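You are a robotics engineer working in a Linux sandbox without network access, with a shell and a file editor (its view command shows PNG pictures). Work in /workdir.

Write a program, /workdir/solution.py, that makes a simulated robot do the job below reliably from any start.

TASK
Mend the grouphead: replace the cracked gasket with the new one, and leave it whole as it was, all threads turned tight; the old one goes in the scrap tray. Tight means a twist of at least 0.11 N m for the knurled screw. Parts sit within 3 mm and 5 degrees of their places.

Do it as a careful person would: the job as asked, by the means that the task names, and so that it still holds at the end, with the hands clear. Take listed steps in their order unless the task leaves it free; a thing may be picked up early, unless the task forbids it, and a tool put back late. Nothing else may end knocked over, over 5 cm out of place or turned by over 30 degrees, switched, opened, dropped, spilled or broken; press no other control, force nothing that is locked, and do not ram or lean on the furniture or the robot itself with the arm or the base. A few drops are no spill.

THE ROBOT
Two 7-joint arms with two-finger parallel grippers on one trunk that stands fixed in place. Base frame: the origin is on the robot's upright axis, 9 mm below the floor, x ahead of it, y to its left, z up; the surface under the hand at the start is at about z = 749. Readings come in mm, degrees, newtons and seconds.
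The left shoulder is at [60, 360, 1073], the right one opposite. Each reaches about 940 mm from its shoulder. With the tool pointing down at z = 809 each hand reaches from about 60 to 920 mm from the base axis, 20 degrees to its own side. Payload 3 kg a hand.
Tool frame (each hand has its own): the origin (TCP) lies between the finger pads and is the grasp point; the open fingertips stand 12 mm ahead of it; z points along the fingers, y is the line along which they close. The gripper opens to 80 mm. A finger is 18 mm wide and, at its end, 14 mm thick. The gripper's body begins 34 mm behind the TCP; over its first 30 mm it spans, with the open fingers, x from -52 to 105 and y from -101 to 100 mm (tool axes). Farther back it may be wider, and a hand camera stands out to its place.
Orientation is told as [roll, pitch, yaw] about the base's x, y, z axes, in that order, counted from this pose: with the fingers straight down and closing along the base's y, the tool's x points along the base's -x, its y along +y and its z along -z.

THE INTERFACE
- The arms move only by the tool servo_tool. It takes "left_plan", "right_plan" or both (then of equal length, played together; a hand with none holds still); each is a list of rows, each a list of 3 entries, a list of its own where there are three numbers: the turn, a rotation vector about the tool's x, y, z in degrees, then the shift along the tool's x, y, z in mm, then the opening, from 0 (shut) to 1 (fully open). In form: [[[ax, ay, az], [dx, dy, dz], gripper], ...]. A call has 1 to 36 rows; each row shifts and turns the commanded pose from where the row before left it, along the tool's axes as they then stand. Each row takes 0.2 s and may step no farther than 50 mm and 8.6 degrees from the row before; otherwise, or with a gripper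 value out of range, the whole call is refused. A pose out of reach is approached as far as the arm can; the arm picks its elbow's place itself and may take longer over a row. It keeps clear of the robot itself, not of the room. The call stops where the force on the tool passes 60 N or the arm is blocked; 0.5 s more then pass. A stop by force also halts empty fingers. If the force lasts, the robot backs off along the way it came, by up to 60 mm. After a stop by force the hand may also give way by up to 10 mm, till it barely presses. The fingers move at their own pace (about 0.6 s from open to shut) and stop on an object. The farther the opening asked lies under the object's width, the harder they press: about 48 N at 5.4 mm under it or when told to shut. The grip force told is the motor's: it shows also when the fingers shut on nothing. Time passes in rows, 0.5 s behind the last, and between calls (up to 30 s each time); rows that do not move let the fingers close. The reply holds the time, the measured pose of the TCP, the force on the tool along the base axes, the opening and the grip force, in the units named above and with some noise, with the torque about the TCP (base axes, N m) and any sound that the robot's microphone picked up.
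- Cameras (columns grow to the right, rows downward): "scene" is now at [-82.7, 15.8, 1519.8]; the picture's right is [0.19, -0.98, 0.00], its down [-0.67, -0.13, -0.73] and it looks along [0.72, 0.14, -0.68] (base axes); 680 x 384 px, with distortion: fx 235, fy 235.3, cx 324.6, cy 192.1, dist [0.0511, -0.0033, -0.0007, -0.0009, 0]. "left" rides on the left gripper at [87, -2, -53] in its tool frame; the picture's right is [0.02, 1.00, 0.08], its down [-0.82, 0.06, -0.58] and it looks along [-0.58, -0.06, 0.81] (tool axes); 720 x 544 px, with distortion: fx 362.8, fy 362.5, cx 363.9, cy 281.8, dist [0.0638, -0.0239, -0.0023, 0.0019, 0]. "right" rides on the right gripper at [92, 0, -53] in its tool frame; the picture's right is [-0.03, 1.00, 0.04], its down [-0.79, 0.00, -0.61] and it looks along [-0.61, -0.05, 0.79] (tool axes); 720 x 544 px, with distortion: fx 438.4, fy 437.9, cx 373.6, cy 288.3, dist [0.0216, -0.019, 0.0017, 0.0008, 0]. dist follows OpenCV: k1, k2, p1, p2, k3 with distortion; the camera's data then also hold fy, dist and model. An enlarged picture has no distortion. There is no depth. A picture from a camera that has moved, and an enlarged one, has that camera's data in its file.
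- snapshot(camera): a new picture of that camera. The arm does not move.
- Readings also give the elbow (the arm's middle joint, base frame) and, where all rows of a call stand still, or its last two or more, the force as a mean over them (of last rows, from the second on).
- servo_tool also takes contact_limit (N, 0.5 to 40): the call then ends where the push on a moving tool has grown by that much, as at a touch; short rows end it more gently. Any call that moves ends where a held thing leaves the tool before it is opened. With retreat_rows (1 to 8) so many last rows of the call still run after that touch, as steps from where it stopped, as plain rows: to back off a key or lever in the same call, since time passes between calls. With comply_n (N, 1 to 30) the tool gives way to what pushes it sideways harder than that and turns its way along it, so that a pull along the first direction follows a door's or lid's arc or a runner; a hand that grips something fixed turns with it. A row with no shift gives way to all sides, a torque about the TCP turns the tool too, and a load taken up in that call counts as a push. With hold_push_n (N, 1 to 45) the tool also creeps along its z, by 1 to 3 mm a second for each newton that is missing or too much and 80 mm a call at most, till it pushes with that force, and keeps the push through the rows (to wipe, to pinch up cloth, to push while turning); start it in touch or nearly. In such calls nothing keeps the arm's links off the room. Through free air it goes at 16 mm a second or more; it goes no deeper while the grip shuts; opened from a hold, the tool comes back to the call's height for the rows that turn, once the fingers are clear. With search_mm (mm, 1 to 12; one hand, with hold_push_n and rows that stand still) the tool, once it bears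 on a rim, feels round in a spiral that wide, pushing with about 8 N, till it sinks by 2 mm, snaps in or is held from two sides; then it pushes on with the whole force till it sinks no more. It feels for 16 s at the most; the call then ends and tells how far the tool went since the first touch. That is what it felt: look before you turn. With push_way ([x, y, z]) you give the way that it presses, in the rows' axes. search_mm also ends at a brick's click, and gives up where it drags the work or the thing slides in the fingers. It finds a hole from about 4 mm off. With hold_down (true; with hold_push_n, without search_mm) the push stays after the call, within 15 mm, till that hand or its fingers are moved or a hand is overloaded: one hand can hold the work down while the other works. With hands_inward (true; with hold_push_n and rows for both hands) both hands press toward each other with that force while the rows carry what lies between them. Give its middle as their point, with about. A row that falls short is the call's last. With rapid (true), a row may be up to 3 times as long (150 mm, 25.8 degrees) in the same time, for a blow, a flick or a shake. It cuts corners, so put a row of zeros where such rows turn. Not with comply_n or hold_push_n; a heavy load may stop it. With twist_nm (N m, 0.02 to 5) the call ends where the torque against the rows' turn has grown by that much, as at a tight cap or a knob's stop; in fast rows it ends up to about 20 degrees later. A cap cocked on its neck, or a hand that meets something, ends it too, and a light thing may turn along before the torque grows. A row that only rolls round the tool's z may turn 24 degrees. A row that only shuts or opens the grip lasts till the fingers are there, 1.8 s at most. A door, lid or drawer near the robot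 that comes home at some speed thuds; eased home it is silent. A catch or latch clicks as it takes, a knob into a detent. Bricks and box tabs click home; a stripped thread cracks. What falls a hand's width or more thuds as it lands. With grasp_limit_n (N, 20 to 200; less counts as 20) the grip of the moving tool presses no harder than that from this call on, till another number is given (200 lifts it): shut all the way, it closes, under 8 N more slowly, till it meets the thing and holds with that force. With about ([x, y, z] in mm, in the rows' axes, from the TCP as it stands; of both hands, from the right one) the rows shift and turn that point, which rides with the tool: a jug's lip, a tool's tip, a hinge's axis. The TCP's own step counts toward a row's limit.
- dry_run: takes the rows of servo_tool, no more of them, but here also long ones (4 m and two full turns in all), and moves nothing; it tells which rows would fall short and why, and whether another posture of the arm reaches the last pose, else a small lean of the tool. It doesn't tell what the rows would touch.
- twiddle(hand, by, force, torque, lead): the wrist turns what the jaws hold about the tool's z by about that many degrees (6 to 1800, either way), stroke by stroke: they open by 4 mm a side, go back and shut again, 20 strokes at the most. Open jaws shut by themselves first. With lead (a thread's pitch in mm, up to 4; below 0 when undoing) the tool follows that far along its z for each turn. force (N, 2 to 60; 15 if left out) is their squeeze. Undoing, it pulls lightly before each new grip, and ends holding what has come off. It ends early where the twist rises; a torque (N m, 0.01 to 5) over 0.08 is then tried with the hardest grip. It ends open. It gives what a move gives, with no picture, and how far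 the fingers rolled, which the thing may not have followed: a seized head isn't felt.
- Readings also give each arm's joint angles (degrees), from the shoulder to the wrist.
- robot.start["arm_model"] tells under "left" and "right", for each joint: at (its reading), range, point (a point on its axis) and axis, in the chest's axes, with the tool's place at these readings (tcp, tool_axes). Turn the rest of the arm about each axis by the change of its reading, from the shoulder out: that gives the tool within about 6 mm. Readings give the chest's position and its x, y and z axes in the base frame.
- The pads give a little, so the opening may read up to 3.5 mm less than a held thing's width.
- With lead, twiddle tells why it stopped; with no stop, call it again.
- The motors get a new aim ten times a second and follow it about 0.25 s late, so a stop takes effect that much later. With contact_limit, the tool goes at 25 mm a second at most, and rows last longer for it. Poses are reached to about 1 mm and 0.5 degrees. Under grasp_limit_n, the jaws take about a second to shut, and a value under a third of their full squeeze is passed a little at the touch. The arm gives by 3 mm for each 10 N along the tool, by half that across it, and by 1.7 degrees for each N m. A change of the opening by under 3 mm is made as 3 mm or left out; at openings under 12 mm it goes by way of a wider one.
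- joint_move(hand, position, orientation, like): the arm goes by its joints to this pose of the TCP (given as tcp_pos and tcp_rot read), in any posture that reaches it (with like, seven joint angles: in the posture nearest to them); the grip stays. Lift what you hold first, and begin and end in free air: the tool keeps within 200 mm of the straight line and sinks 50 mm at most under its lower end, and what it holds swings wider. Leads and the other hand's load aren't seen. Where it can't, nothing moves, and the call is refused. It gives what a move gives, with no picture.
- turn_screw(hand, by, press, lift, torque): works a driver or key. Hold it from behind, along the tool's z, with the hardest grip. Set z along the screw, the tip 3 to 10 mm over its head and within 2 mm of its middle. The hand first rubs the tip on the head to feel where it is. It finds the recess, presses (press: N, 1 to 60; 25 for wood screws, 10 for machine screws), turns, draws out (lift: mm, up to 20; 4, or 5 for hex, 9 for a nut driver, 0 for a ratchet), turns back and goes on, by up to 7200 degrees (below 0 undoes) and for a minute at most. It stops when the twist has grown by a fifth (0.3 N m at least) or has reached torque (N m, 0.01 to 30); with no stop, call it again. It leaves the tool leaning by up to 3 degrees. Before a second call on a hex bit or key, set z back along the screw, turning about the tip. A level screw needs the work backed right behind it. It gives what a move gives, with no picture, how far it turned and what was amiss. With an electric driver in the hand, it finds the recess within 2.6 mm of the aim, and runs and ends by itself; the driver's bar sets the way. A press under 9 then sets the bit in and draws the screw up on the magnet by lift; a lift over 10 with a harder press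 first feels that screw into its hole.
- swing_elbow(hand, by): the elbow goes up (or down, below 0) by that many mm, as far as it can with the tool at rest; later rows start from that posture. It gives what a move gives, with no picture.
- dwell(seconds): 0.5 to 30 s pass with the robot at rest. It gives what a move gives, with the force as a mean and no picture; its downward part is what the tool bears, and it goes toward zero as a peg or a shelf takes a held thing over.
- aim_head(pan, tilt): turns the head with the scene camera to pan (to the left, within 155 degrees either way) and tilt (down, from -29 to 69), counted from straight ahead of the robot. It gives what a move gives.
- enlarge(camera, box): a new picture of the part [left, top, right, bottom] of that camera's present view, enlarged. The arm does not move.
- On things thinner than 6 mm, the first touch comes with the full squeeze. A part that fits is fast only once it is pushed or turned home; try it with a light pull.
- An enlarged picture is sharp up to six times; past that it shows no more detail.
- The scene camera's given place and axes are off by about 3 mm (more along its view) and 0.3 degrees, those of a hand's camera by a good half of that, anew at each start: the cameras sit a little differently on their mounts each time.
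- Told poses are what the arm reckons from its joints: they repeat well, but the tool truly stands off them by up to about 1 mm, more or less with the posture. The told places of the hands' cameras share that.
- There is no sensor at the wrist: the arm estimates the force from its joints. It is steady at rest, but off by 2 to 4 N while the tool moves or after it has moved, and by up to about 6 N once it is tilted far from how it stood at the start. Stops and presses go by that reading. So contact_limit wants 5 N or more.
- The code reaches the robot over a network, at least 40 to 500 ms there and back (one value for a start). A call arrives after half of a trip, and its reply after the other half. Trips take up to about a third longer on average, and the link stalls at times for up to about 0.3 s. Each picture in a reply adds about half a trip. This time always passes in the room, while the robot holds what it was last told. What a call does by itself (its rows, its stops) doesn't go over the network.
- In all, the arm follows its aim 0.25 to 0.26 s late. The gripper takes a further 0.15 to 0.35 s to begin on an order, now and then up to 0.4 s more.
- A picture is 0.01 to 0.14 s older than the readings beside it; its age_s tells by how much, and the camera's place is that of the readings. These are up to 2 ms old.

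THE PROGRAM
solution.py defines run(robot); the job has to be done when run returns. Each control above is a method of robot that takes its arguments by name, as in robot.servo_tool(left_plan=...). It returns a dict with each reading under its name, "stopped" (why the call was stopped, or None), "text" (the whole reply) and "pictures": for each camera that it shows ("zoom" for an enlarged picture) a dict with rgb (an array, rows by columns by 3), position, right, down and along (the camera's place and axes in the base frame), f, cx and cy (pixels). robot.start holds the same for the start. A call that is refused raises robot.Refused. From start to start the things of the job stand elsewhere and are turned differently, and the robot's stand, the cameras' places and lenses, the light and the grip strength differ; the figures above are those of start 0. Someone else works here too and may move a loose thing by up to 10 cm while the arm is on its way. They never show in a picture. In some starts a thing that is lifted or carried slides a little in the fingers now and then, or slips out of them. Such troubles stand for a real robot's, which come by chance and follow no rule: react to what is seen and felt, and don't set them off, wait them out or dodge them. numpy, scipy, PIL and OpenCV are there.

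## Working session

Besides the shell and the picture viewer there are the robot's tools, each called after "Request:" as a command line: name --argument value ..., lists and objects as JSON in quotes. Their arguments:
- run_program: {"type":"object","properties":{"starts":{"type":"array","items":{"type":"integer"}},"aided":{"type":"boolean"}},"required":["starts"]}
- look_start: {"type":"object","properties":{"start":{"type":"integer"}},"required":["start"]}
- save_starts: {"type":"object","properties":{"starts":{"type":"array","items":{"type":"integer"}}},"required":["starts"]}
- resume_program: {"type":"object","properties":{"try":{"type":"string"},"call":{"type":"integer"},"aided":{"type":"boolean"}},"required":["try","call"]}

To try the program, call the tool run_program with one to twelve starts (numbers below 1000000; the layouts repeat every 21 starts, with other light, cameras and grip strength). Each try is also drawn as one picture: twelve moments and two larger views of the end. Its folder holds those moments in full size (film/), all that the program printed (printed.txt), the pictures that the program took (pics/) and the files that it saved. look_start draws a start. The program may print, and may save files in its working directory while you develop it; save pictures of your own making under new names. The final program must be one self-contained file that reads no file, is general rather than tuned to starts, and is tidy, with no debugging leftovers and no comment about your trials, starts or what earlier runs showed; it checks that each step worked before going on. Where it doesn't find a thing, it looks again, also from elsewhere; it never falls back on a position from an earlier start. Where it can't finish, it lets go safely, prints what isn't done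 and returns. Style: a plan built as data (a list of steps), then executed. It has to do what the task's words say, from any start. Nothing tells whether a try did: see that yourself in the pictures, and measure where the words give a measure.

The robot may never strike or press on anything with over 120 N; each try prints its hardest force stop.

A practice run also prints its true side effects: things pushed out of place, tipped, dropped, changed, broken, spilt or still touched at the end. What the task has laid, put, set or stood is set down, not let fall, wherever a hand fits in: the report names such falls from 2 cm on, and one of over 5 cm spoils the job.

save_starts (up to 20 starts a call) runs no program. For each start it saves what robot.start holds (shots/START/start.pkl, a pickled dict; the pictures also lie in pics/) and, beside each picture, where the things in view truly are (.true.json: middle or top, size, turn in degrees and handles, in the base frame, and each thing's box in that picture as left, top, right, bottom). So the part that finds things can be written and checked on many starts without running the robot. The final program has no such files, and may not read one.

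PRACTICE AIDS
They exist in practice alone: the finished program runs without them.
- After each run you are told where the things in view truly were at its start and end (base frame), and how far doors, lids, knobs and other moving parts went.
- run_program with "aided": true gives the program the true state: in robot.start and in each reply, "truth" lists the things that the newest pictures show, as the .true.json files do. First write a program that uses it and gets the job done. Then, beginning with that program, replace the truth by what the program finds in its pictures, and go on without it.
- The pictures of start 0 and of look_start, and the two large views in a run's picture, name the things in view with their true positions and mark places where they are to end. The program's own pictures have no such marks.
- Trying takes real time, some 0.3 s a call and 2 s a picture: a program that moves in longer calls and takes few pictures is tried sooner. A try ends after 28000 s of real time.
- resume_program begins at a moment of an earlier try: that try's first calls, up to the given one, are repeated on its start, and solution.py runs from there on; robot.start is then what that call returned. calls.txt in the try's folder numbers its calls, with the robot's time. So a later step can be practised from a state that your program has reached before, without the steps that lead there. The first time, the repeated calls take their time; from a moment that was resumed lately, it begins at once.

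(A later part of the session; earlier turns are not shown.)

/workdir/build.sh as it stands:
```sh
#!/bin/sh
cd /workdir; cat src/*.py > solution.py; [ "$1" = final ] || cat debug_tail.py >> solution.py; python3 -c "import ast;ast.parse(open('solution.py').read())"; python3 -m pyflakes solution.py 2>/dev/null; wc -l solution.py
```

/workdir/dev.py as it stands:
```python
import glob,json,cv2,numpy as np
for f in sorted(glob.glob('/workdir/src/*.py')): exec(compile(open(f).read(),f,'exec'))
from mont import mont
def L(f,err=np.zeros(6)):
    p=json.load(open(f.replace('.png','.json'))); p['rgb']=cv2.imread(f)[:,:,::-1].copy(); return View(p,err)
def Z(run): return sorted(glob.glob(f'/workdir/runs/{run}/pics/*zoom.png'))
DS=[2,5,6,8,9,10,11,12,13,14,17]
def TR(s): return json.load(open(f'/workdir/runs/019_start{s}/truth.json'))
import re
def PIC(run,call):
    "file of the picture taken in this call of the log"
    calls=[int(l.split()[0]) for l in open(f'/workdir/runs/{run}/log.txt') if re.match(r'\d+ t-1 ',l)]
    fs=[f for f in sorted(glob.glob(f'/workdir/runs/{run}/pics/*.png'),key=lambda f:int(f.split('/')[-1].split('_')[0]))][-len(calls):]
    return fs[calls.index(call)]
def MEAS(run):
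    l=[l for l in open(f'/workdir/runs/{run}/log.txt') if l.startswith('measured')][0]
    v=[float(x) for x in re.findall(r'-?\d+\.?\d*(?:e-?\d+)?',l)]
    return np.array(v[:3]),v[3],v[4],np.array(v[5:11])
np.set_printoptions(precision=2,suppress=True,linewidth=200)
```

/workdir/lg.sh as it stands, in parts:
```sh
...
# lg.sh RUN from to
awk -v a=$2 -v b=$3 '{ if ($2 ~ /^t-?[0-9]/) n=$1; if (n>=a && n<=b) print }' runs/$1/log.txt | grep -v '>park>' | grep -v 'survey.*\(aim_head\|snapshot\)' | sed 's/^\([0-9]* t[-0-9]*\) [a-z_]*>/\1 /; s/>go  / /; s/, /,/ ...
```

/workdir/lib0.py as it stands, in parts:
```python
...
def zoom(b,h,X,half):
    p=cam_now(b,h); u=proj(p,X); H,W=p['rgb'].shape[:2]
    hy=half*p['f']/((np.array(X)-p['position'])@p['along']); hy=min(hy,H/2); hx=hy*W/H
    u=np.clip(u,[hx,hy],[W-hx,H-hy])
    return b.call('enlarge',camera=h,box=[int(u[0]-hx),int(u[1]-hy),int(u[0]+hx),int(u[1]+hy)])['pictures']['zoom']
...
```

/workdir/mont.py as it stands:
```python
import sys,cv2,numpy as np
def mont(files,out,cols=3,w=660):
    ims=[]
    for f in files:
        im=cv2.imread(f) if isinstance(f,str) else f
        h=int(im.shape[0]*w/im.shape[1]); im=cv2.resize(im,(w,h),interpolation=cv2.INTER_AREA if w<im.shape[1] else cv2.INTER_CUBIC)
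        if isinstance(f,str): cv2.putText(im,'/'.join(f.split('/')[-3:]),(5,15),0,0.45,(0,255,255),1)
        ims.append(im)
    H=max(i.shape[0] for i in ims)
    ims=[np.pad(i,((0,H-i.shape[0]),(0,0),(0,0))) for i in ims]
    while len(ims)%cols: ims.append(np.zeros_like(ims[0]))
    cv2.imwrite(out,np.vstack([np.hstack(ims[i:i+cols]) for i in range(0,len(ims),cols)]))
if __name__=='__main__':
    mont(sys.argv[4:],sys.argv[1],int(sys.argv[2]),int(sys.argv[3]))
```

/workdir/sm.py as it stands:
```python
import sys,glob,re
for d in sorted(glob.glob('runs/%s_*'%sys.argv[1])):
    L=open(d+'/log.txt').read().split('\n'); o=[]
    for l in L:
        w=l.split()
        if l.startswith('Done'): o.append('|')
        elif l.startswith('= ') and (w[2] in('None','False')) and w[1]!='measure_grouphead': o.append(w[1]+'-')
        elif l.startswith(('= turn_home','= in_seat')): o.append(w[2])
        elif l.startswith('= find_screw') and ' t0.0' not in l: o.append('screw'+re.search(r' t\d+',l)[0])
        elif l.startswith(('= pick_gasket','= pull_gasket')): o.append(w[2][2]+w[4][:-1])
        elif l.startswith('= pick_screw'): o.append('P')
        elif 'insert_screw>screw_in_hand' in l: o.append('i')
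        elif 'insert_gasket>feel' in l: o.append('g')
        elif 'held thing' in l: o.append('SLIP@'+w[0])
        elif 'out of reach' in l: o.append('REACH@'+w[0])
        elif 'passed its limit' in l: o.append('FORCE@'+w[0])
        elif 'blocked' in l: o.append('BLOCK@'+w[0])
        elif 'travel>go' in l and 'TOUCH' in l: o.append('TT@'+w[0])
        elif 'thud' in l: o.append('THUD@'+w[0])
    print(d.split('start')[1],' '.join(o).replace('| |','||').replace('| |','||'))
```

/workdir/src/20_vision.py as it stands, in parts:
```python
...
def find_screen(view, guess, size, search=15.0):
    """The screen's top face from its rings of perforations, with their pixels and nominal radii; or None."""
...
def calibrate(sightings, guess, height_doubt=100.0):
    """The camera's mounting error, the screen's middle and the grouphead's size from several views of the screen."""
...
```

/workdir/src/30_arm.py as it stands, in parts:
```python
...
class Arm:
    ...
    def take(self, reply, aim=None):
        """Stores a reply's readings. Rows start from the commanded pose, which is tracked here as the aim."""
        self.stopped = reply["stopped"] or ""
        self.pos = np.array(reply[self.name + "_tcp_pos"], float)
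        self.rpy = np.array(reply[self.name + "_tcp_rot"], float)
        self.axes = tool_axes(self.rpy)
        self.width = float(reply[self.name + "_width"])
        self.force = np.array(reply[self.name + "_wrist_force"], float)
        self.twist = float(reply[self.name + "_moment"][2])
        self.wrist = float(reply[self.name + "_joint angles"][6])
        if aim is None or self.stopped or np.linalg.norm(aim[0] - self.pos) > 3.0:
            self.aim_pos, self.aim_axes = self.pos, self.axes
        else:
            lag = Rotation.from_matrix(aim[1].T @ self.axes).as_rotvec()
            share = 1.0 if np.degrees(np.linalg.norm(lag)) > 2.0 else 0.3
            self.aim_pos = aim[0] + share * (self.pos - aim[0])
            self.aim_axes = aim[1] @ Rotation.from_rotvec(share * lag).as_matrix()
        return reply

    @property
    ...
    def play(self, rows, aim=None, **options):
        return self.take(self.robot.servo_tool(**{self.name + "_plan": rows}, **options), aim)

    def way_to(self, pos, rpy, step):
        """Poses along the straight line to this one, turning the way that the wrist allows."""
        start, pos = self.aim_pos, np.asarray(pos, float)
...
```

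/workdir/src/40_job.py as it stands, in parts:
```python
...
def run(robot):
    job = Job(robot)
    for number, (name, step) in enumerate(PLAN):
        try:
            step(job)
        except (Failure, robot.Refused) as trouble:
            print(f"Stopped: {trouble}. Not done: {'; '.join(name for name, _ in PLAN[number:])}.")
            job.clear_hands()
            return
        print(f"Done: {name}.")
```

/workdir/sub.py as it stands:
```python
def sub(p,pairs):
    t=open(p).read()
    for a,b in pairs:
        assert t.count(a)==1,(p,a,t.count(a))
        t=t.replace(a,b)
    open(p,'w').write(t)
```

Request:
run_program --starts '[61001,61002,61003,61004,61005,61006,61007,61008,61009,61010,61011,61012]'

```text
start 61001: the program ran to its end; ended at 911 s after 364 calls; force stops 0; side effects: none; picture: runs/065_start61001/film.png
truly, at the start (base frame, mm): new gasket middle [799.0, -156.0, 754.0], turned 179.0 degrees; group screen middle [750.0, 8.0, 816.0], turned -86.0 degrees; knurled screw middle [750.0, 8.0, 824.0], turned -86.0 degrees; cracked gasket middle [750.0, 8.0, 803.0], turned -86.0 degrees; scrap tray top [718.0, 245.0, 753.0], turned -70.0 degrees; screw holder middle [674.0, -185.0, 758.0], turned -135.0 degrees; scrap tray middle [718.0, 245.0, 763.0], turned -70.0 degrees
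truly, at the end (base frame, mm): new gasket middle [750.0, 9.0, 803.0], turned 156.0 degrees; group screen middle [751.0, 7.0, 816.0], turned -87.0 degrees; knurled screw middle [750.0, 8.0, 824.0], turned 13.0 degrees; cracked gasket middle [715.0, 241.0, 758.0], turned -115.0 degrees; scrap tray top [718.0, 245.0, 753.0], turned -70.0 degrees
Done: clear the hands.

start 61002: the program ran to its end; ended at 997 s after 334 calls; force stops 0; side effects: none; picture: runs/065_start61002/film.png
truly, at the start (base frame, mm): new gasket middle [774.0, -209.0, 745.0], turned 3.0 degrees; group screen middle [766.0, 5.0, 810.0], turned -97.0 degrees; knurled screw middle [766.0, 5.0, 818.0], turned -97.0 degrees; cracked gasket middle [766.0, 5.0, 797.0], turned -97.0 degrees; scrap tray top [759.0, 258.0, 745.0], turned -113.0 degrees; screw holder middle [608.0, -163.0, 749.0], turned -154.0 degrees; scrap tray middle [759.0, 258.0, 755.0], turned -113.0 degrees; returned grouphead middle [794.0, 2.0, 783.0], turned -97.0 degrees
truly, at the end (base frame, mm): new gasket middle [766.0, 6.0, 797.0], turned -62.0 degrees; group screen middle [766.0, 5.0, 810.0], turned -98.0 degrees; knurled screw middle [766.0, 5.0, 818.0], turned -93.0 degrees; cracked gasket middle [761.0, 254.0, 749.0], turned -69.0 degrees; scrap tray top [759.0, 258.0, 745.0], turned -113.0 degrees
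Done: clear the hands.

start 61003: the program ran to its end; ended at 870 s after 335 calls; force stops 0; side effects: none; picture: runs/065_start61003/film.png
truly, at the start (base frame, mm): new gasket middle [747.0, -53.0, 735.0], turned -166.0 degrees; group screen middle [753.0, 244.0, 796.0], turned -77.0 degrees; knurled screw middle [753.0, 244.0, 804.0], turned -77.0 degrees; cracked gasket middle [753.0, 244.0, 784.0], turned -77.0 degrees; scrap tray top [675.0, 483.0, 734.0], turned -84.0 degrees; scrap tray middle [675.0, 483.0, 744.0], turned -84.0 degrees; screw holder middle [714.0, 82.0, 738.0], turned -30.0 degrees; returned grouphead middle [779.0, 250.0, 770.0], turned -77.0 degrees
truly, at the end (base frame, mm): new gasket middle [752.0, 244.0, 784.0], turned -93.0 degrees; group screen middle [752.0, 244.0, 796.0], turned -77.0 degrees; knurled screw middle [753.0, 244.0, 804.0], turned -51.0 degrees; cracked gasket middle [677.0, 480.0, 739.0], turned -39.0 degrees; scrap tray top [675.0, 483.0, 734.0], turned -84.0 degrees; scrap tray middle [675.0, 483.0, 744.0], turned -84.0 degrees
Done: clear the hands.

start 61004: the program ran to its end; ended at 927 s after 332 calls; force stops 0; side effects: none; picture: runs/065_start61004/film.png
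truly, at the start (base frame, mm): new gasket middle [764.0, -75.0, 737.0], turned 76.0 degrees; group screen middle [773.0, 71.0, 793.0], turned -92.0 degrees; knurled screw middle [773.0, 71.0, 801.0], turned -92.0 degrees; cracked gasket middle [773.0, 71.0, 782.0], turned -92.0 degrees; scrap tray top [755.0, 345.0, 737.0], turned -104.0 degrees; screw holder middle [615.0, -54.0, 757.0], turned -60.0 degrees; scrap tray middle [755.0, 345.0, 746.0], turned -104.0 degrees
truly, at the end (base frame, mm): new gasket middle [773.0, 72.0, 782.0], turned -175.0 degrees; group screen middle [774.0, 72.0, 793.0], turned -93.0 degrees; knurled screw middle [773.0, 72.0, 801.0], turned -5.0 degrees; cracked gasket middle [757.0, 342.0, 741.0], turned -60.0 degrees; scrap tray top [755.0, 345.0, 737.0], turned -104.0 degrees
Done: clear the hands.

start 61005: the program ran to its end; ended at 1014 s after 359 calls; force stops 0; side effects: none; picture: runs/065_start61005/film.png
truly, at the start (base frame, mm): new gasket middle [834.0, -147.0, 753.0], turned 120.0 degrees; group screen middle [780.0, 75.0, 815.0], turned -81.0 degrees; knurled screw middle [780.0, 75.0, 823.0], turned -81.0 degrees; cracked gasket middle [780.0, 75.0, 802.0], turned -81.0 degrees; scrap tray top [725.0, 311.0, 753.0], turned -86.0 degrees; scrap tray middle [725.0, 311.0, 763.0], turned -86.0 degrees; screw holder middle [655.0, -56.0, 774.0], turned -105.0 degrees
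truly, at the end (base frame, mm): new gasket middle [780.0, 74.0, 802.0], turned 131.0 degrees; group screen middle [780.0, 75.0, 815.0], turned -82.0 degrees; knurled screw middle [781.0, 75.0, 823.0], turned -85.0 degrees; cracked gasket middle [728.0, 308.0, 757.0], turned -41.0 degrees; scrap tray top [725.0, 311.0, 753.0], turned -86.0 degrees
Done: clear the hands.

start 61006: the program ran to its end; ended at 966 s after 378 calls; force stops 0; side effects: none; picture: runs/065_start61006/film.png
truly, at the start (base frame, mm): new gasket middle [782.0, -208.0, 741.0], turned 16.0 degrees; group screen middle [810.0, 168.0, 797.0], turned -83.0 degrees; knurled screw middle [810.0, 168.0, 804.0], turned -83.0 degrees; cracked gasket middle [810.0, 168.0, 786.0], turned -83.0 degrees; scrap tray top [744.0, 414.0, 741.0], turned -94.0 degrees; screw holder middle [735.0, -51.0, 744.0], turned -68.0 degrees
truly, at the end (base frame, mm): new gasket middle [810.0, 169.0, 786.0], turned -4.0 degrees; group screen middle [810.0, 169.0, 797.0], turned -84.0 degrees; knurled screw middle [810.0, 169.0, 804.0], turned -79.0 degrees; cracked gasket middle [747.0, 412.0, 745.0], turned -49.0 degrees; scrap tray top [744.0, 414.0, 741.0], turned -94.0 degrees
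Done: clear the hands.

start 61007: the program ran to its end; ended at 954 s after 376 calls; force stops 0; side effects: none; picture: runs/065_start61007/film.png
truly, at the start (base frame, mm): 
truly, at the end (base frame, mm): new gasket middle [782.0, -9.0, 785.0], turned -44.0 degrees; group screen middle [782.0, -8.0, 797.0], turned -65.0 degrees; knurled screw middle [782.0, -9.0, 805.0], turned 158.0 degrees; cracked gasket middle [713.0, 246.0, 742.0], turned -50.0 degrees; scrap tray top [710.0, 244.0, 737.0], turned -67.0 degrees
Done: clear the hands.

start 61008: the program ran to its end; ended at 858 s after 321 calls; force stops 0; side effects: none; picture: runs/065_start61008/film.png
truly, at the start (base frame, mm): new gasket middle [733.0, -171.0, 753.0], turned 93.0 degrees; group screen middle [769.0, 89.0, 816.0], turned -78.0 degrees; knurled screw middle [769.0, 89.0, 825.0], turned -78.0 degrees; cracked gasket middle [769.0, 89.0, 803.0], turned -78.0 degrees; scrap tray top [719.0, 311.0, 753.0], turned -77.0 degrees; scrap tray middle [719.0, 311.0, 762.0], turned -77.0 degrees; screw holder middle [671.0, -96.0, 757.0], turned -63.0 degrees; returned grouphead middle [795.0, 95.0, 790.0], turned -78.0 degrees
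truly, at the end (base frame, mm): new gasket middle [768.0, 90.0, 803.0], turned 45.0 degrees; group screen middle [768.0, 89.0, 816.0], turned -79.0 degrees; knurled screw middle [768.0, 89.0, 825.0], turned -4.0 degrees; cracked gasket middle [721.0, 308.0, 757.0], turned -32.0 degrees; scrap tray top [720.0, 311.0, 753.0], turned -77.0 degrees
Done: clear the hands.

start 61009: the program ran to its end; ended at 954 s after 361 calls; force stops 0; side effects: none; picture: runs/065_start61009/film.png
truly, at the start (base frame, mm): new gasket middle [647.0, -290.0, 753.0], turned -68.0 degrees; group screen middle [775.0, -10.0, 816.0], turned -96.0 degrees; knurled screw middle [775.0, -10.0, 825.0], turned -96.0 degrees; cracked gasket middle [775.0, -10.0, 804.0], turned -96.0 degrees; scrap tray top [763.0, 245.0, 752.0], turned -77.0 degrees; screw holder middle [625.0, -165.0, 757.0], turned -40.0 degrees; returned grouphead middle [802.0, -13.0, 790.0], turned -96.0 degrees; scrap tray middle [763.0, 245.0, 762.0], turned -77.0 degrees
truly, at the end (base frame, mm): new gasket middle [775.0, -10.0, 804.0], turned -86.0 degrees; group screen middle [775.0, -9.0, 816.0], turned -97.0 degrees; knurled screw middle [775.0, -10.0, 825.0], turned -2.0 degrees; cracked gasket middle [765.0, 250.0, 757.0], turned -83.0 degrees; scrap tray top [763.0, 245.0, 752.0], turned -77.0 degrees
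Done: clear the hands.

start 61010: the program ran to its end; ended at 933 s after 336 calls; force stops 0; side effects: none; picture: runs/065_start61010/film.png
truly, at the start (base frame, mm): new gasket middle [857.0, -161.0, 747.0], turned 165.0 degrees; group screen middle [791.0, 78.0, 808.0], turned -83.0 degrees; knurled screw middle [791.0, 78.0, 816.0], turned -83.0 degrees; cracked gasket middle [791.0, 78.0, 796.0], turned -83.0 degrees; scrap tray top [754.0, 337.0, 747.0], turned -77.0 degrees; screw holder middle [711.0, -117.0, 751.0], turned -62.0 degrees; scrap tray middle [754.0, 337.0, 756.0], turned -77.0 degrees; returned grouphead middle [817.0, 81.0, 783.0], turned -83.0 degrees
truly, at the end (base frame, mm): new gasket middle [792.0, 78.0, 796.0], turned 155.0 degrees; group screen middle [792.0, 78.0, 808.0], turned -85.0 degrees; knurled screw middle [791.0, 77.0, 816.0], turned -8.0 degrees; cracked gasket middle [757.0, 334.0, 751.0], turned -32.0 degrees; scrap tray top [754.0, 337.0, 747.0], turned -77.0 degrees
Done: clear the hands.

start 61011: the program ran to its end; ended at 1020 s after 428 calls; force stops 0; side effects: none; picture: runs/065_start61011/film.png
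truly, at the start (base frame, mm): new gasket middle [813.0, -184.0, 748.0], turned -122.0 degrees; group screen middle [793.0, -33.0, 812.0], turned -90.0 degrees; knurled screw middle [793.0, -33.0, 820.0], turned -90.0 degrees; cracked gasket middle [793.0, -33.0, 799.0], turned -90.0 degrees; scrap tray top [775.0, 194.0, 748.0], turned -104.0 degrees; screw holder middle [700.0, -205.0, 752.0], turned -137.0 degrees; scrap tray middle [775.0, 194.0, 757.0], turned -104.0 degrees; returned grouphead middle [820.0, -33.0, 785.0], turned -90.0 degrees
truly, at the end (base frame, mm): new gasket middle [793.0, -33.0, 799.0], turned -164.0 degrees; group screen middle [793.0, -33.0, 812.0], turned -91.0 degrees; knurled screw middle [793.0, -33.0, 820.0], turned -80.0 degrees; cracked gasket middle [774.0, 197.0, 752.0], turned -20.0 degrees; scrap tray top [775.0, 194.0, 748.0], turned -104.0 degrees
Done: clear the hands.

start 61012: the program ran to its end; ended at 947 s after 341 calls; force stops 0; side effects: none; picture: runs/065_start61012/film.png
truly, at the start (base frame, mm): new gasket middle [825.0, -123.0, 745.0], turned 34.0 degrees; group screen middle [778.0, 88.0, 802.0], turned -79.0 degrees; knurled screw middle [778.0, 88.0, 810.0], turned -79.0 degrees; cracked gasket middle [778.0, 88.0, 790.0], turned -79.0 degrees; scrap tray top [722.0, 319.0, 745.0], turned -60.0 degrees; screw holder middle [676.0, -133.0, 748.0], turned -39.0 degrees; scrap tray middle [722.0, 319.0, 755.0], turned -60.0 degrees; returned grouphead middle [802.0, 93.0, 778.0], turned -79.0 degrees
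truly, at the end (base frame, mm): new gasket middle [778.0, 88.0, 790.0], turned 69.0 degrees; group screen middle [778.0, 88.0, 802.0], turned -88.0 degrees; knurled screw middle [777.0, 88.0, 810.0], turned -7.0 degrees; cracked gasket middle [722.0, 315.0, 749.0], turned -99.0 degrees; scrap tray top [722.0, 319.0, 745.0], turned -60.0 degrees
Done: clear the hands.
```

```bash
cd /workdir && cp solution.py old/sol_065.py && python3 sm.py 065 | cut -c1-400; grep -E "scrap_gasket>lay_in_tray|= find_tray|scrap_gasket>pick_gasket>grip_wall" runs/065_start61007/log.txt | sed 's/, /,/g; s/stopped in //; s/scrap_gasket>//' | cut -c1-170 | sed -n 4,22p
```

```text
61001 ||||| l0 in_seat- || r0 l0 g True | pick_screen- find_screen- find_screen- find_upturned_screen- | P i | 0.35 ||
61002 ||||| l0 in_seat- || r0 l0 g True || P i | 0.31 ||
61003 ||||| l0 in_seat- || r8 l0 g True || P i | 0.31 ||
61004 ||||| l0 in_seat- || r24 l0 g g True || P i | 0.34 ||
61005 ||||| l0 in_seat- || r0 pick_gasket- in_seat- l0 g True || P i | 0.33 ||
61006 ||||| l0 in_seat- || r24 l0 SLIP@204 carry- insert_gasket- in_seat- l0 g True || P i | 0.22 ||
61007 ||||| r0 in_seat- | find_gasket- l0 | r0 g True | pick_screen- find_screen- find_screen- find_upturned_screen- | P i | 0.30 ||
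61008 ||||| l0 in_seat- || r0 l0 g True || P i | 0.30 ||
61009 ||||| r0 in_seat- | find_gasket- l0 | r0 g True || P i | 0.32 ||
61010 ||||| l0 in_seat- || r0 l0 g True || P i | 0.33 ||
61011 ||||| r0 in_seat- | find_gasket- l0 | r0 g True || P SLIP@271 carry- insert_screw- carry- screw t90 P screw t52 P P i | 0.27 ||
61012 ||||| l0 in_seat- || r0 l0 g True || P i | 0.29 ||
= find_tray Tray(middle=array([716.14,250.47,733.14]),bearing=22.61986541748047,width=115.0000114440918)
= find_tray Tray(middle=array([716.14,250.47,733.14]),bearing=22.61986541748047,width=115.0000114440918)
= find_tray Tray(middle=array([712.51,245.84,733.14]),bearing=22.833654403686523,width=114.52532958984375)
= find_tray Tray(middle=array([716.03,250.59,733.14]),bearing=23.198589324951172,width=115.02445983886719)
= find_tray Tray(middle=array([712.64,245.8 ,733.14]),bearing=22.932100296020508,width=114.48332214355469)
= find_tray Tray(middle=array([716.14,250.47,733.14]),bearing=22.61986541748047,width=115.0000114440918)
172 t465 pick_gasket>grip_wall>grip  l [586.0,67.3,745.2] [0.0,0.0,-30.3] w7.4 F[0.4,-2.2,3.8] M0.01 e1259  
173 t466 lay_in_tray>lay_gasket>deliver>carry>go  l [585.8,67.6,762.2] [0.0,0.1,-30.3] w7.4 F[0.8,-2.5,-0.6] M-0.02 e1270  
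174 t469 lay_in_tray>lay_gasket>deliver>carry  l [701.8,219.7,781.7] [-0.3,-0.1,-22.1] w7.4 F[-0.4,-2.3,-0.2] M0.03 e1249  
175 t471 lay_in_tray>lay_gasket>deliver>go  l [701.6,219.7,757.0] [-0.2,-0.2,-22.1] w7.4 F[0.1,-2.7,1.1] M-0.07 e1234  
176 t473 lay_in_tray>lay_gasket>deliver>feel>go  l [701.8,219.7,749.4] [-0.2,-0.2,-22.1] w7.4 F[-0.1,-1.3,1.9] M0.01 e1229 row 9 (left hand): TOUCH 
177 t475 lay_in_tray>lay_gasket>deliver>let_go>grip  l [701.8,219.6,749.4] [0.2,0.0,-22.1] w16.4 F[0.3,-1.7,1.2] M0.00 e1229  
178 t476 lay_in_tray>lay_gasket>deliver>let_go>go  l [701.6,219.7,774.4] [0.3,0.0,-22.1] w16.4 F[1.0,-2.0,0.5] M-0.04 e1245  
= find_tray Tray(middle=array([714.95,246.5 ,733.14]),bearing=22.833654403686523,width=115.34994506835938)
= find_tray Tray(middle=array([710.87,241.68,733.14]),bearing=22.833654403686523,width=114.52532958984375)
= find_tray Tray(middle=array([714.85,246.36,733.14]),bearing=22.833654403686523,width=115.30143356323242)
= find_tray Tray(middle=array([714.98,246.41,733.14]),bearing=22.833654403686523,width=115.44695663452148)
= find_tray Tray(middle=array([714.85,246.36,733.14]),bearing=22.833654403686523,width=115.30143356323242)
= find_tray Tray(middle=array([714.95,246.5 ,733.14]),bearing=22.833654403686523,width=115.34994506835938)
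```

```bash
cd /workdir && python3 - <<'E'
from sub import sub
sub('src/30_arm.py',[('''        return self.take(self.robot.servo_tool(**{self.name + "_plan": rows}, **options), aim)
''','''        self.take(self.robot.servo_tool(**{self.name + "_plan": rows}, **options), aim)
        if "left the tool" in self.stopped:
            print(f"A part slipped out of the {self.name} hand.")
'''),
('''            self.aim_axes = aim[1] @ Rotation.from_rotvec(share * lag).as_matrix()
        return reply
''','''            self.aim_axes = aim[1] @ Rotation.from_rotvec(share * lag).as_matrix()
''')])
sub('src/40_job.py',[('''        except (Failure, robot.Refused) as trouble:''','''        except (Failure, ValueError, robot.Refused) as trouble:''')])
E
grep -nE "\.(play|take)\(" src/*.py | cut -c1-150; ./build.sh final; grep -nE "print\(|open\(|truth|import |#" solution.py | cut -c1-150; tail -12 solution.py
```

```text
src/30_arm.py:21:        self.take(robot.dwell(seconds=0.5))
src/30_arm.py:75:        self.take(self.robot.servo_tool(**{self.name + "_plan": rows}, **options), aim)
src/30_arm.py:99:            self.play(rows, part[-1], **({"contact_limit": touch} if touch else {}))
src/30_arm.py:120:        self.play(rows, (self.aim_pos, self.aim_axes), grasp_limit_n=force)
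src/30_arm.py:133:        self.take(self.robot.joint_move(hand=self.name, position=pos.tolist(), orientation=rpy, **options))
src/40_job.py:280:        self.worker.take(self.robot.twiddle(hand=self.worker.name, by=by, **options))
src/40_job.py:289:            arm.play([[[0, 0, angle / 2], [0, 0, 0], arm.opening / FULL_OPEN]] * 2)
1485 solution.py
7:from contextlib import suppress
8:from dataclasses import dataclass
10:import cv2
11:import numpy as np
12:from scipy import ndimage, optimize, sparse, spatial
13:from scipy.spatial.transform import Rotation
15:# The robot.
30:# The bench: the part of it that is searched, and the scrap tray.
34:# The grouphead's proportions. Its actual size is measured as a factor on them; heights count from the bench.
49:# Round walls: whether they face out or in, their lower and upper radius, and half their height.
53:# The way of working.
66:# ---------------------------------------------------------------- geometry
218:# ---------------------------------------------------------------- finding things in pictures
617:# ---------------------------------------------------------------- the arms
693:            print(f"A part slipped out of the {self.name} hand.")
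769:# ---------------------------------------------------------------- the job
810:    # ------------------------------------------------------------ looking
935:    # ------------------------------------------------------------ moving
1033:    # ------------------------------------------------------------ the screw
1144:    # ------------------------------------------------------------ the gaskets
1239:    # ------------------------------------------------------------ the screen
1301:    # ------------------------------------------------------------ the steps
1482:            print(f"Stopped: {trouble}. Not done: {'; '.join(name for name, _ in PLAN[number:])}.")
1485:        print(f"Done: {name}.")


def run(robot):
    job = Job(robot)
    for number, (name, step) in enumerate(PLAN):
        try:
            step(job)
        except (Failure, ValueError, robot.Refused) as trouble:
            print(f"Stopped: {trouble}. Not done: {'; '.join(name for name, _ in PLAN[number:])}.")
            job.clear_hands()
            return
        print(f"Done: {name}.")
```

Request:
run_program --starts '[81005,81006,81007,81008,81009,81010,81011,81012,81013,81016,81020,81024]'

```text
start 81005: the program ran to its end; ended at 1851 s after 780 calls; force stops 0; side effects: none; picture: runs/066_start81005/film.png
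truly, at the start (base frame, mm): new gasket middle [903.0, -219.0, 752.0], turned -131.0 degrees; group screen middle [790.0, -77.0, 813.0], turned -87.0 degrees; knurled screw middle [790.0, -77.0, 821.0], turned -87.0 degrees; cracked gasket middle [790.0, -77.0, 800.0], turned -87.0 degrees; scrap tray top [773.0, 160.0, 751.0], turned -98.0 degrees; screw holder middle [741.0, -265.0, 773.0], turned 111.0 degrees; returned grouphead middle [816.0, -76.0, 787.0], turned -87.0 degrees; scrap tray middle [773.0, 160.0, 760.0], turned -98.0 degrees
truly, at the end (base frame, mm): new gasket middle [790.0, -77.0, 800.0], turned -148.0 degrees; group screen middle [790.0, -76.0, 813.0], turned -87.0 degrees; knurled screw middle [734.0, -105.0, 765.0], turned 116.0 degrees; cracked gasket middle [772.0, 157.0, 755.0], turned -90.0 degrees; scrap tray top [773.0, 160.0, 751.0], turned -98.0 degrees
Done: find the grouphead.
Done: measure the grouphead.
Done: undo the knurled screw.
A part slipped out of the right hand.
Done: stand the screw aside.
Done: lift off the screen.
Done: take out the cracked gasket.
Done: put the cracked gasket in the scrap tray.
Done: fit the new gasket.
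Done: put back the screen.
A part slipped out of the right hand.
Stopped: the screw does not go back into its hole. Not done: put back the screw; turn the screw tight; clear the hands.

start 81006: the program ran to its end; ended at 1086 s after 400 calls; force stops 0; side effects: none; picture: runs/066_start81006/film.png
truly, at the start (base frame, mm): new gasket middle [865.0, -214.0, 750.0], turned -60.0 degrees; group screen middle [779.0, -74.0, 809.0], turned -81.0 degrees; knurled screw middle [779.0, -74.0, 816.0], turned -81.0 degrees; cracked gasket middle [779.0, -74.0, 797.0], turned -81.0 degrees; scrap tray top [711.0, 170.0, 749.0], turned -92.0 degrees; scrap tray middle [711.0, 170.0, 759.0], turned -92.0 degrees; screw holder middle [753.0, -272.0, 770.0], turned 102.0 degrees
truly, at the end (base frame, mm): new gasket middle [779.0, -74.0, 797.0], turned -68.0 degrees; group screen middle [779.0, -74.0, 809.0], turned -88.0 degrees; knurled screw middle [779.0, -74.0, 816.0], turned -179.0 degrees; cracked gasket middle [711.0, 167.0, 753.0], turned -86.0 degrees; scrap tray top [711.0, 170.0, 749.0], turned -92.0 degrees
Done: find the grouphead.
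Done: measure the grouphead.
Done: undo the knurled screw.
Done: stand the screw aside.
Done: lift off the screen.
Done: take out the cracked gasket.
Done: put the cracked gasket in the scrap tray.
Done: fit the new gasket.
Done: put back the screen.
A part slipped out of the right hand.
Done: put back the screw.
Done: turn the screw tight.
Done: clear the hands.

start 81007: the program ran to its end; ended at 888 s after 364 calls; force stops 0; side effects: none; picture: runs/066_start81007/film.png
truly, at the start (base frame, mm): new gasket middle [859.0, -396.0, 753.0], turned -179.0 degrees; group screen middle [781.0, -137.0, 812.0], turned -94.0 degrees; knurled screw middle [781.0, -137.0, 820.0], turned -94.0 degrees; cracked gasket middle [781.0, -137.0, 800.0], turned -94.0 degrees; scrap tray top [765.0, 110.0, 753.0], turned -93.0 degrees; scrap tray middle [765.0, 110.0, 762.0], turned -93.0 degrees; screw holder middle [694.0, -335.0, 757.0], turned -142.0 degrees; returned grouphead middle [806.0, -139.0, 787.0], turned -94.0 degrees
truly, at the end (base frame, mm): new gasket middle [780.0, -137.0, 800.0], turned 176.0 degrees; group screen middle [781.0, -136.0, 812.0], turned -94.0 degrees; knurled screw middle [781.0, -136.0, 820.0], turned 83.0 degrees; cracked gasket middle [764.0, 107.0, 757.0], turned -86.0 degrees; scrap tray top [765.0, 110.0, 753.0], turned -93.0 degrees; screw holder middle [694.0, -335.0, 757.0], turned -142.0 degrees
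Done: find the grouphead.
Done: measure the grouphead.
Done: undo the knurled screw.
Done: stand the screw aside.
Done: lift off the screen.
Done: take out the cracked gasket.
Done: put the cracked gasket in the scrap tray.
Done: fit the new gasket.
Done: put back the screen.
Done: put back the screw.
Done: turn the screw tight.
Done: clear the hands.

start 81008: the program ran to its end; ended at 814 s after 328 calls; force stops 0; side effects: none; picture: runs/066_start81008/film.png
truly, at the start (base frame, mm): new gasket middle [802.0, -117.0, 747.0], turned 68.0 degrees; group screen middle [784.0, 128.0, 807.0], turned -75.0 degrees; knurled screw middle [784.0, 128.0, 816.0], turned -75.0 degrees; cracked gasket middle [784.0, 128.0, 795.0], turned -75.0 degrees; scrap tray top [725.0, 356.0, 747.0], turned -74.0 degrees; screw holder middle [682.0, -42.0, 750.0], turned -64.0 degrees; scrap tray middle [725.0, 356.0, 757.0], turned -74.0 degrees; returned grouphead middle [810.0, 135.0, 782.0], turned -75.0 degrees
truly, at the end (base frame, mm): new gasket middle [783.0, 128.0, 795.0], turned 41.0 degrees; group screen middle [783.0, 128.0, 807.0], turned -74.0 degrees; knurled screw middle [784.0, 128.0, 816.0], turned 32.0 degrees; cracked gasket middle [730.0, 354.0, 751.0], turned -30.0 degrees; scrap tray top [725.0, 356.0, 747.0], turned -74.0 degrees
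Done: find the grouphead.
Done: measure the grouphead.
Done: undo the knurled screw.
Done: stand the screw aside.
Done: lift off the screen.
Done: take out the cracked gasket.
Done: put the cracked gasket in the scrap tray.
Done: fit the new gasket.
Done: put back the screen.
Done: put back the screw.
Done: turn the screw tight.
Done: clear the hands.

start 81009: the program ran to its end; ended at 926 s after 338 calls; force stops 0; side effects: none; picture: runs/066_start81009/film.png
truly, at the start (base frame, mm): new gasket middle [684.0, -436.0, 747.0], turned -149.0 degrees; group screen middle [753.0, -141.0, 809.0], turned -94.0 degrees; knurled screw middle [753.0, -141.0, 818.0], turned -94.0 degrees; cracked gasket middle [753.0, -141.0, 797.0], turned -94.0 degrees; scrap tray top [737.0, 122.0, 747.0], turned -84.0 degrees; scrap tray middle [737.0, 122.0, 757.0], turned -84.0 degrees; screw holder middle [606.0, -316.0, 751.0], turned -97.0 degrees
truly, at the end (base frame, mm): new gasket middle [753.0, -141.0, 797.0], turned -144.0 degrees; group screen middle [753.0, -141.0, 809.0], turned -95.0 degrees; knurled screw middle [753.0, -141.0, 818.0], turned 80.0 degrees; cracked gasket middle [736.0, 120.0, 751.0], turned -89.0 degrees; scrap tray top [737.0, 122.0, 747.0], turned -84.0 degrees; screw holder middle [606.0, -316.0, 751.0], turned -97.0 degrees
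Done: find the grouphead.
Done: measure the grouphead.
Done: undo the knurled screw.
Done: stand the screw aside.
Done: lift off the screen.
Done: take out the cracked gasket.
Done: put the cracked gasket in the scrap tray.
Done: fit the new gasket.
Done: put back the screen.
Done: put back the screw.
Done: turn the screw tight.
Done: clear the hands.

start 81010: the program ran to its end; ended at 892 s after 338 calls; force stops 0; side effects: none; picture: runs/066_start81010/film.png
truly, at the start (base frame, mm): new gasket middle [792.0, -73.0, 750.0], turned 21.0 degrees; group screen middle [748.0, 180.0, 813.0], turned -77.0 degrees; knurled screw middle [748.0, 180.0, 822.0], turned -77.0 degrees; cracked gasket middle [748.0, 180.0, 801.0], turned -77.0 degrees; scrap tray top [702.0, 413.0, 750.0], turned -93.0 degrees; scrap tray middle [702.0, 413.0, 760.0], turned -93.0 degrees; returned grouphead middle [774.0, 186.0, 787.0], turned -77.0 degrees; screw holder middle [694.0, -30.0, 754.0], turned -45.0 degrees
truly, at the end (base frame, mm): new gasket middle [747.0, 180.0, 801.0], turned -68.0 degrees; group screen middle [748.0, 180.0, 813.0], turned -79.0 degrees; knurled screw middle [747.0, 180.0, 822.0], turned -57.0 degrees; cracked gasket middle [704.0, 409.0, 754.0], turned -47.0 degrees; scrap tray top [702.0, 413.0, 750.0], turned -93.0 degrees; scrap tray middle [702.0, 413.0, 760.0], turned -93.0 degrees
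Done: find the grouphead.
Done: measure the grouphead.
Done: undo the knurled screw.
Done: stand the screw aside.
Done: lift off the screen.
Done: take out the cracked gasket.
Done: put the cracked gasket in the scrap tray.
Done: fit the new gasket.
Done: put back the screen.
Done: put back the screw.
Done: turn the screw tight.
Done: clear the hands.

start 81011: the program ran to its end; ended at 823 s after 324 calls; force stops 0; side effects: none; picture: runs/066_start81011/film.png
truly, at the start (base frame, mm): new gasket middle [884.0, -110.0, 736.0], turned -153.0 degrees; group screen middle [754.0, 40.0, 793.0], turned -88.0 degrees; knurled screw middle [754.0, 40.0, 801.0], turned -88.0 degrees; cracked gasket middle [754.0, 40.0, 782.0], turned -88.0 degrees; scrap tray top [720.0, 264.0, 736.0], turned -95.0 degrees; screw holder middle [705.0, -101.0, 740.0], turned -144.0 degrees; returned grouphead middle [779.0, 41.0, 769.0], turned -88.0 degrees; scrap tray middle [720.0, 264.0, 747.0], turned -95.0 degrees
truly, at the end (base frame, mm): new gasket middle [754.0, 41.0, 782.0], turned -102.0 degrees; group screen middle [754.0, 40.0, 793.0], turned -89.0 degrees; knurled screw middle [754.0, 40.0, 801.0], turned -33.0 degrees; cracked gasket middle [723.0, 260.0, 740.0], turned -48.0 degrees; scrap tray top [720.0, 264.0, 736.0], turned -95.0 degrees
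Done: find the grouphead.
Done: measure the grouphead.
Done: undo the knurled screw.
Done: stand the screw aside.
Done: lift off the screen.
Done: take out the cracked gasket.
Done: put the cracked gasket in the scrap tray.
Done: fit the new gasket.
Done: put back the screen.
Done: put back the screw.
Done: turn the screw tight.
Done: clear the hands.

start 81012: the program ran to its end; ended at 918 s after 341 calls; force stops 0; side effects: none; picture: runs/066_start81012/film.png
truly, at the start (base frame, mm): 
truly, at the end (base frame, mm): 
Done: find the grouphead.
Done: measure the grouphead.
Done: undo the knurled screw.
Done: stand the screw aside.
Done: lift off the screen.
Done: take out the cracked gasket.
Done: put the cracked gasket in the scrap tray.
Done: fit the new gasket.
Done: put back the screen.
Done: put back the screw.
Done: turn the screw tight.
Done: clear the hands.

start 81013: the program ran to its end; ended at 897 s after 343 calls; force stops 0; side effects: none; picture: runs/066_start81013/film.png
truly, at the start (base frame, mm): new gasket middle [792.0, -271.0, 740.0], turned -62.0 degrees; group screen middle [768.0, -116.0, 804.0], turned -92.0 degrees; knurled screw middle [768.0, -116.0, 813.0], turned -92.0 degrees; cracked gasket middle [768.0, -116.0, 791.0], turned -92.0 degrees; scrap tray top [753.0, 122.0, 739.0], turned -103.0 degrees; screw holder middle [676.0, -281.0, 744.0], turned -69.0 degrees; scrap tray middle [753.0, 122.0, 749.0], turned -103.0 degrees; returned grouphead middle [796.0, -117.0, 777.0], turned -92.0 degrees
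truly, at the end (base frame, mm): new gasket middle [768.0, -116.0, 791.0], turned -105.0 degrees; group screen middle [769.0, -115.0, 804.0], turned -93.0 degrees; knurled screw middle [768.0, -115.0, 813.0], turned -170.0 degrees; cracked gasket middle [751.0, 122.0, 744.0], turned -107.0 degrees; scrap tray top [753.0, 122.0, 739.0], turned -103.0 degrees
Done: find the grouphead.
Done: measure the grouphead.
Done: undo the knurled screw.
Done: stand the screw aside.
Done: lift off the screen.
Done: take out the cracked gasket.
Done: put the cracked gasket in the scrap tray.
Done: fit the new gasket.
Done: put back the screen.
Done: put back the screw.
Done: turn the screw tight.
Done: clear the hands.

start 81016: the program ran to its end; ended at 931 s after 326 calls; force stops 0; side effects: none; picture: runs/066_start81016/film.png
truly, at the start (base frame, mm): new gasket middle [747.0, -53.0, 735.0], turned -166.0 degrees; group screen middle [753.0, 244.0, 796.0], turned -77.0 degrees; knurled screw middle [753.0, 244.0, 804.0], turned -77.0 degrees; cracked gasket middle [753.0, 244.0, 784.0], turned -77.0 degrees; scrap tray top [674.0, 483.0, 734.0], turned -84.0 degrees; screw holder middle [714.0, 82.0, 738.0], turned -30.0 degrees; scrap tray middle [674.0, 483.0, 744.0], turned -84.0 degrees; returned grouphead middle [779.0, 250.0, 770.0], turned -77.0 degrees
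truly, at the end (base frame, mm): new gasket middle [753.0, 244.0, 784.0], turned -174.0 degrees; group screen middle [753.0, 244.0, 796.0], turned -79.0 degrees; knurled screw middle [753.0, 244.0, 804.0], turned -49.0 degrees; cracked gasket middle [677.0, 481.0, 739.0], turned -38.0 degrees; scrap tray top [675.0, 483.0, 734.0], turned -84.0 degrees; scrap tray middle [675.0, 483.0, 744.0], turned -84.0 degrees
Done: find the grouphead.
Done: measure the grouphead.
Done: undo the knurled screw.
Done: stand the screw aside.
Done: lift off the screen.
Done: take out the cracked gasket.
Done: put the cracked gasket in the scrap tray.
Done: fit the new gasket.
Done: put back the screen.
Done: put back the screw.
Done: turn the screw tight.
Done: clear the hands.

start 81020: the program ran to its end; ended at 1011 s after 390 calls; force stops 0; side effects: none; picture: runs/066_start81020/film.png
truly, at the start (base frame, mm): 
truly, at the end (base frame, mm): new gasket middle [782.0, -9.0, 785.0], turned -45.0 degrees; group screen middle [783.0, -8.0, 797.0], turned -77.0 degrees; knurled screw middle [783.0, -8.0, 805.0], turned 130.0 degrees; cracked gasket middle [714.0, 253.0, 742.0], turned -53.0 degrees; scrap tray top [711.0, 248.0, 737.0], turned -67.0 degrees
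Done: find the grouphead.
Done: measure the grouphead.
Done: undo the knurled screw.
Done: stand the screw aside.
Done: lift off the screen.
Done: take out the cracked gasket.
Done: put the cracked gasket in the scrap tray.
Done: fit the new gasket.
Done: put back the screen.
Done: put back the screw.
Done: turn the screw tight.
Done: clear the hands.

start 81024: the program ran to its end; ended at 826 s after 339 calls; force stops 0; side effects: none; picture: runs/066_start81024/film.png
truly, at the start (base frame, mm): new gasket middle [813.0, -184.0, 748.0], turned -122.0 degrees; group screen middle [793.0, -33.0, 812.0], turned -90.0 degrees; knurled screw middle [793.0, -33.0, 820.0], turned -90.0 degrees; cracked gasket middle [793.0, -33.0, 799.0], turned -90.0 degrees; scrap tray top [775.0, 194.0, 748.0], turned -104.0 degrees; scrap tray middle [775.0, 194.0, 757.0], turned -104.0 degrees; screw holder middle [700.0, -205.0, 752.0], turned -137.0 degrees
truly, at the end (base frame, mm): new gasket middle [793.0, -32.0, 799.0], turned -135.0 degrees; group screen middle [793.0, -33.0, 812.0], turned -92.0 degrees; knurled screw middle [793.0, -33.0, 820.0], turned 152.0 degrees; cracked gasket middle [775.0, 190.0, 752.0], turned -21.0 degrees; scrap tray top [775.0, 194.0, 748.0], turned -104.0 degrees
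Done: find the grouphead.
Done: measure the grouphead.
Done: undo the knurled screw.
Done: stand the screw aside.
Done: lift off the screen.
Done: take out the cracked gasket.
Done: put the cracked gasket in the scrap tray.
Done: fit the new gasket.
Done: put back the screen.
Done: put back the screw.
Done: turn the screw tight.
Done: clear the hands.
```

```bash
cd /workdir && cp solution.py old/sol_066_final.py; ls runs/066_start81005/pics/*.png | wc -l; ls runs/066_start81005/pics/*.png | sort -t/ -k4 -n | tail -14 | xargs -n1 basename | tr '\n' ' '; sed -n '745,780p' runs/066_start81005/calls.txt | awk '{printf "%s:%s:%s ", $1,$2,$4}'; python3 mont.py m.png 3 480 $(ls runs/066_start81005/pics/*.png | sort -t/ -k4 -n | tail -6)
```

```text
208
759_zoom.png 761_zoom.png 770_zoom.png 774_scene.png 775_zoom.png 778_zoom.png 781_zoom.png 783_zoom.png 792_zoom.png 796_scene.png 797_zoom.png 800_zoom.png 802_zoom.png 804_zoom.png 745:1761.9:joint_move 746:1767.6:servo_tool 747:1767.9:enlarge 748:1775.2:servo_tool 749:1776.1:servo_tool 750:1776.4:enlarge 751:1780.3:servo_tool 752:1780.5:enlarge 753:1786.1:servo_tool 754:1787.9:servo_tool 755:1791.2:servo_tool 756:1792.5:servo_tool 757:1793.7:servo_tool 758:1795.0:servo_tool 759:1797.0:servo_tool 760:1799.0:servo_tool 761:1799.2:enlarge 762:1800.5:servo_tool 763:1805.0:servo_tool 764:1806.3:aim_head 765:1806.6:snapshot 766:1807.0:enlarge 767:1810.2:joint_move 768:1815.9:servo_tool 769:1816.2:enlarge 770:1823.5:servo_tool 771:1823.7:enlarge 772:1827.6:servo_tool 773:1827.9:enlarge 774:1836.3:servo_tool 775:1838.1:servo_tool 776:1841.3:servo_tool 777:1842.7:servo_tool 778:1843.8:servo_tool 779:1845.6:servo_tool 780:1851.1:servo_tool 
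```

View /workdir/m.png

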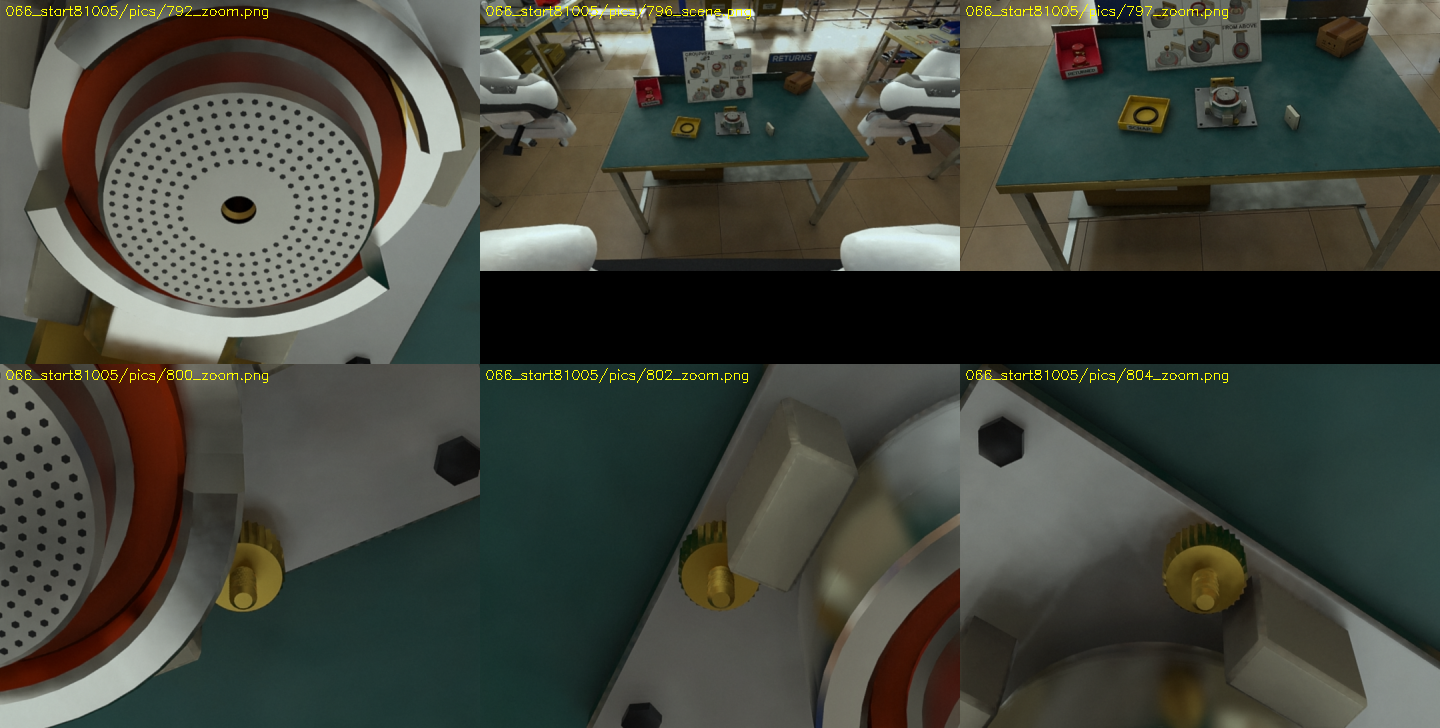

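```bash
cd /workdir && python3 - <<'E'
exec(open('dev.py').read())
fs=sorted(glob.glob('runs/066_start81005/pics/*zoom.png'),key=lambda f:int(f.split('/')[-1].split('_')[0]))[2:9]
g=np.array([790.,-77,820.6]); S=[]
for f in fs:
    v=L(f); r=find_screen(v,g,1.02)
    if r: S.append((v,*r[1:]))
print(len(S),calibrate(S,g,0.05))
E
grep -h measured runs/063_start70022/log.txt runs/061_start407/log.txt; awk '$4=="aim_head"{printf "%s ",$1}' runs/066_start81005/calls.txt
```

```text
7 (array([-0.6 , -1.09,  4.01, -0.07,  0.02,  0.01]), array([789.83, -77.15, 820.6 ]), np.float64(1.0132924559875731))
measured [789.73 -77.09 746.98] 1.0141210953016164 3.0 [ 0.98 -0.39  2.46  0.02  0.05 -0.03]
measured [789.75 -76.41 746.88] 1.0238628903489613 2.5 [ 0.72  0.15  2.06 -0.14 -0.22 -0.03]
7 40 82 101 110 145 153 175 191 213 249 277 300 321 342 363 384 405 426 447 468 489 510 531 553 574 595 616 637 658 679 700 721 742 764 
```

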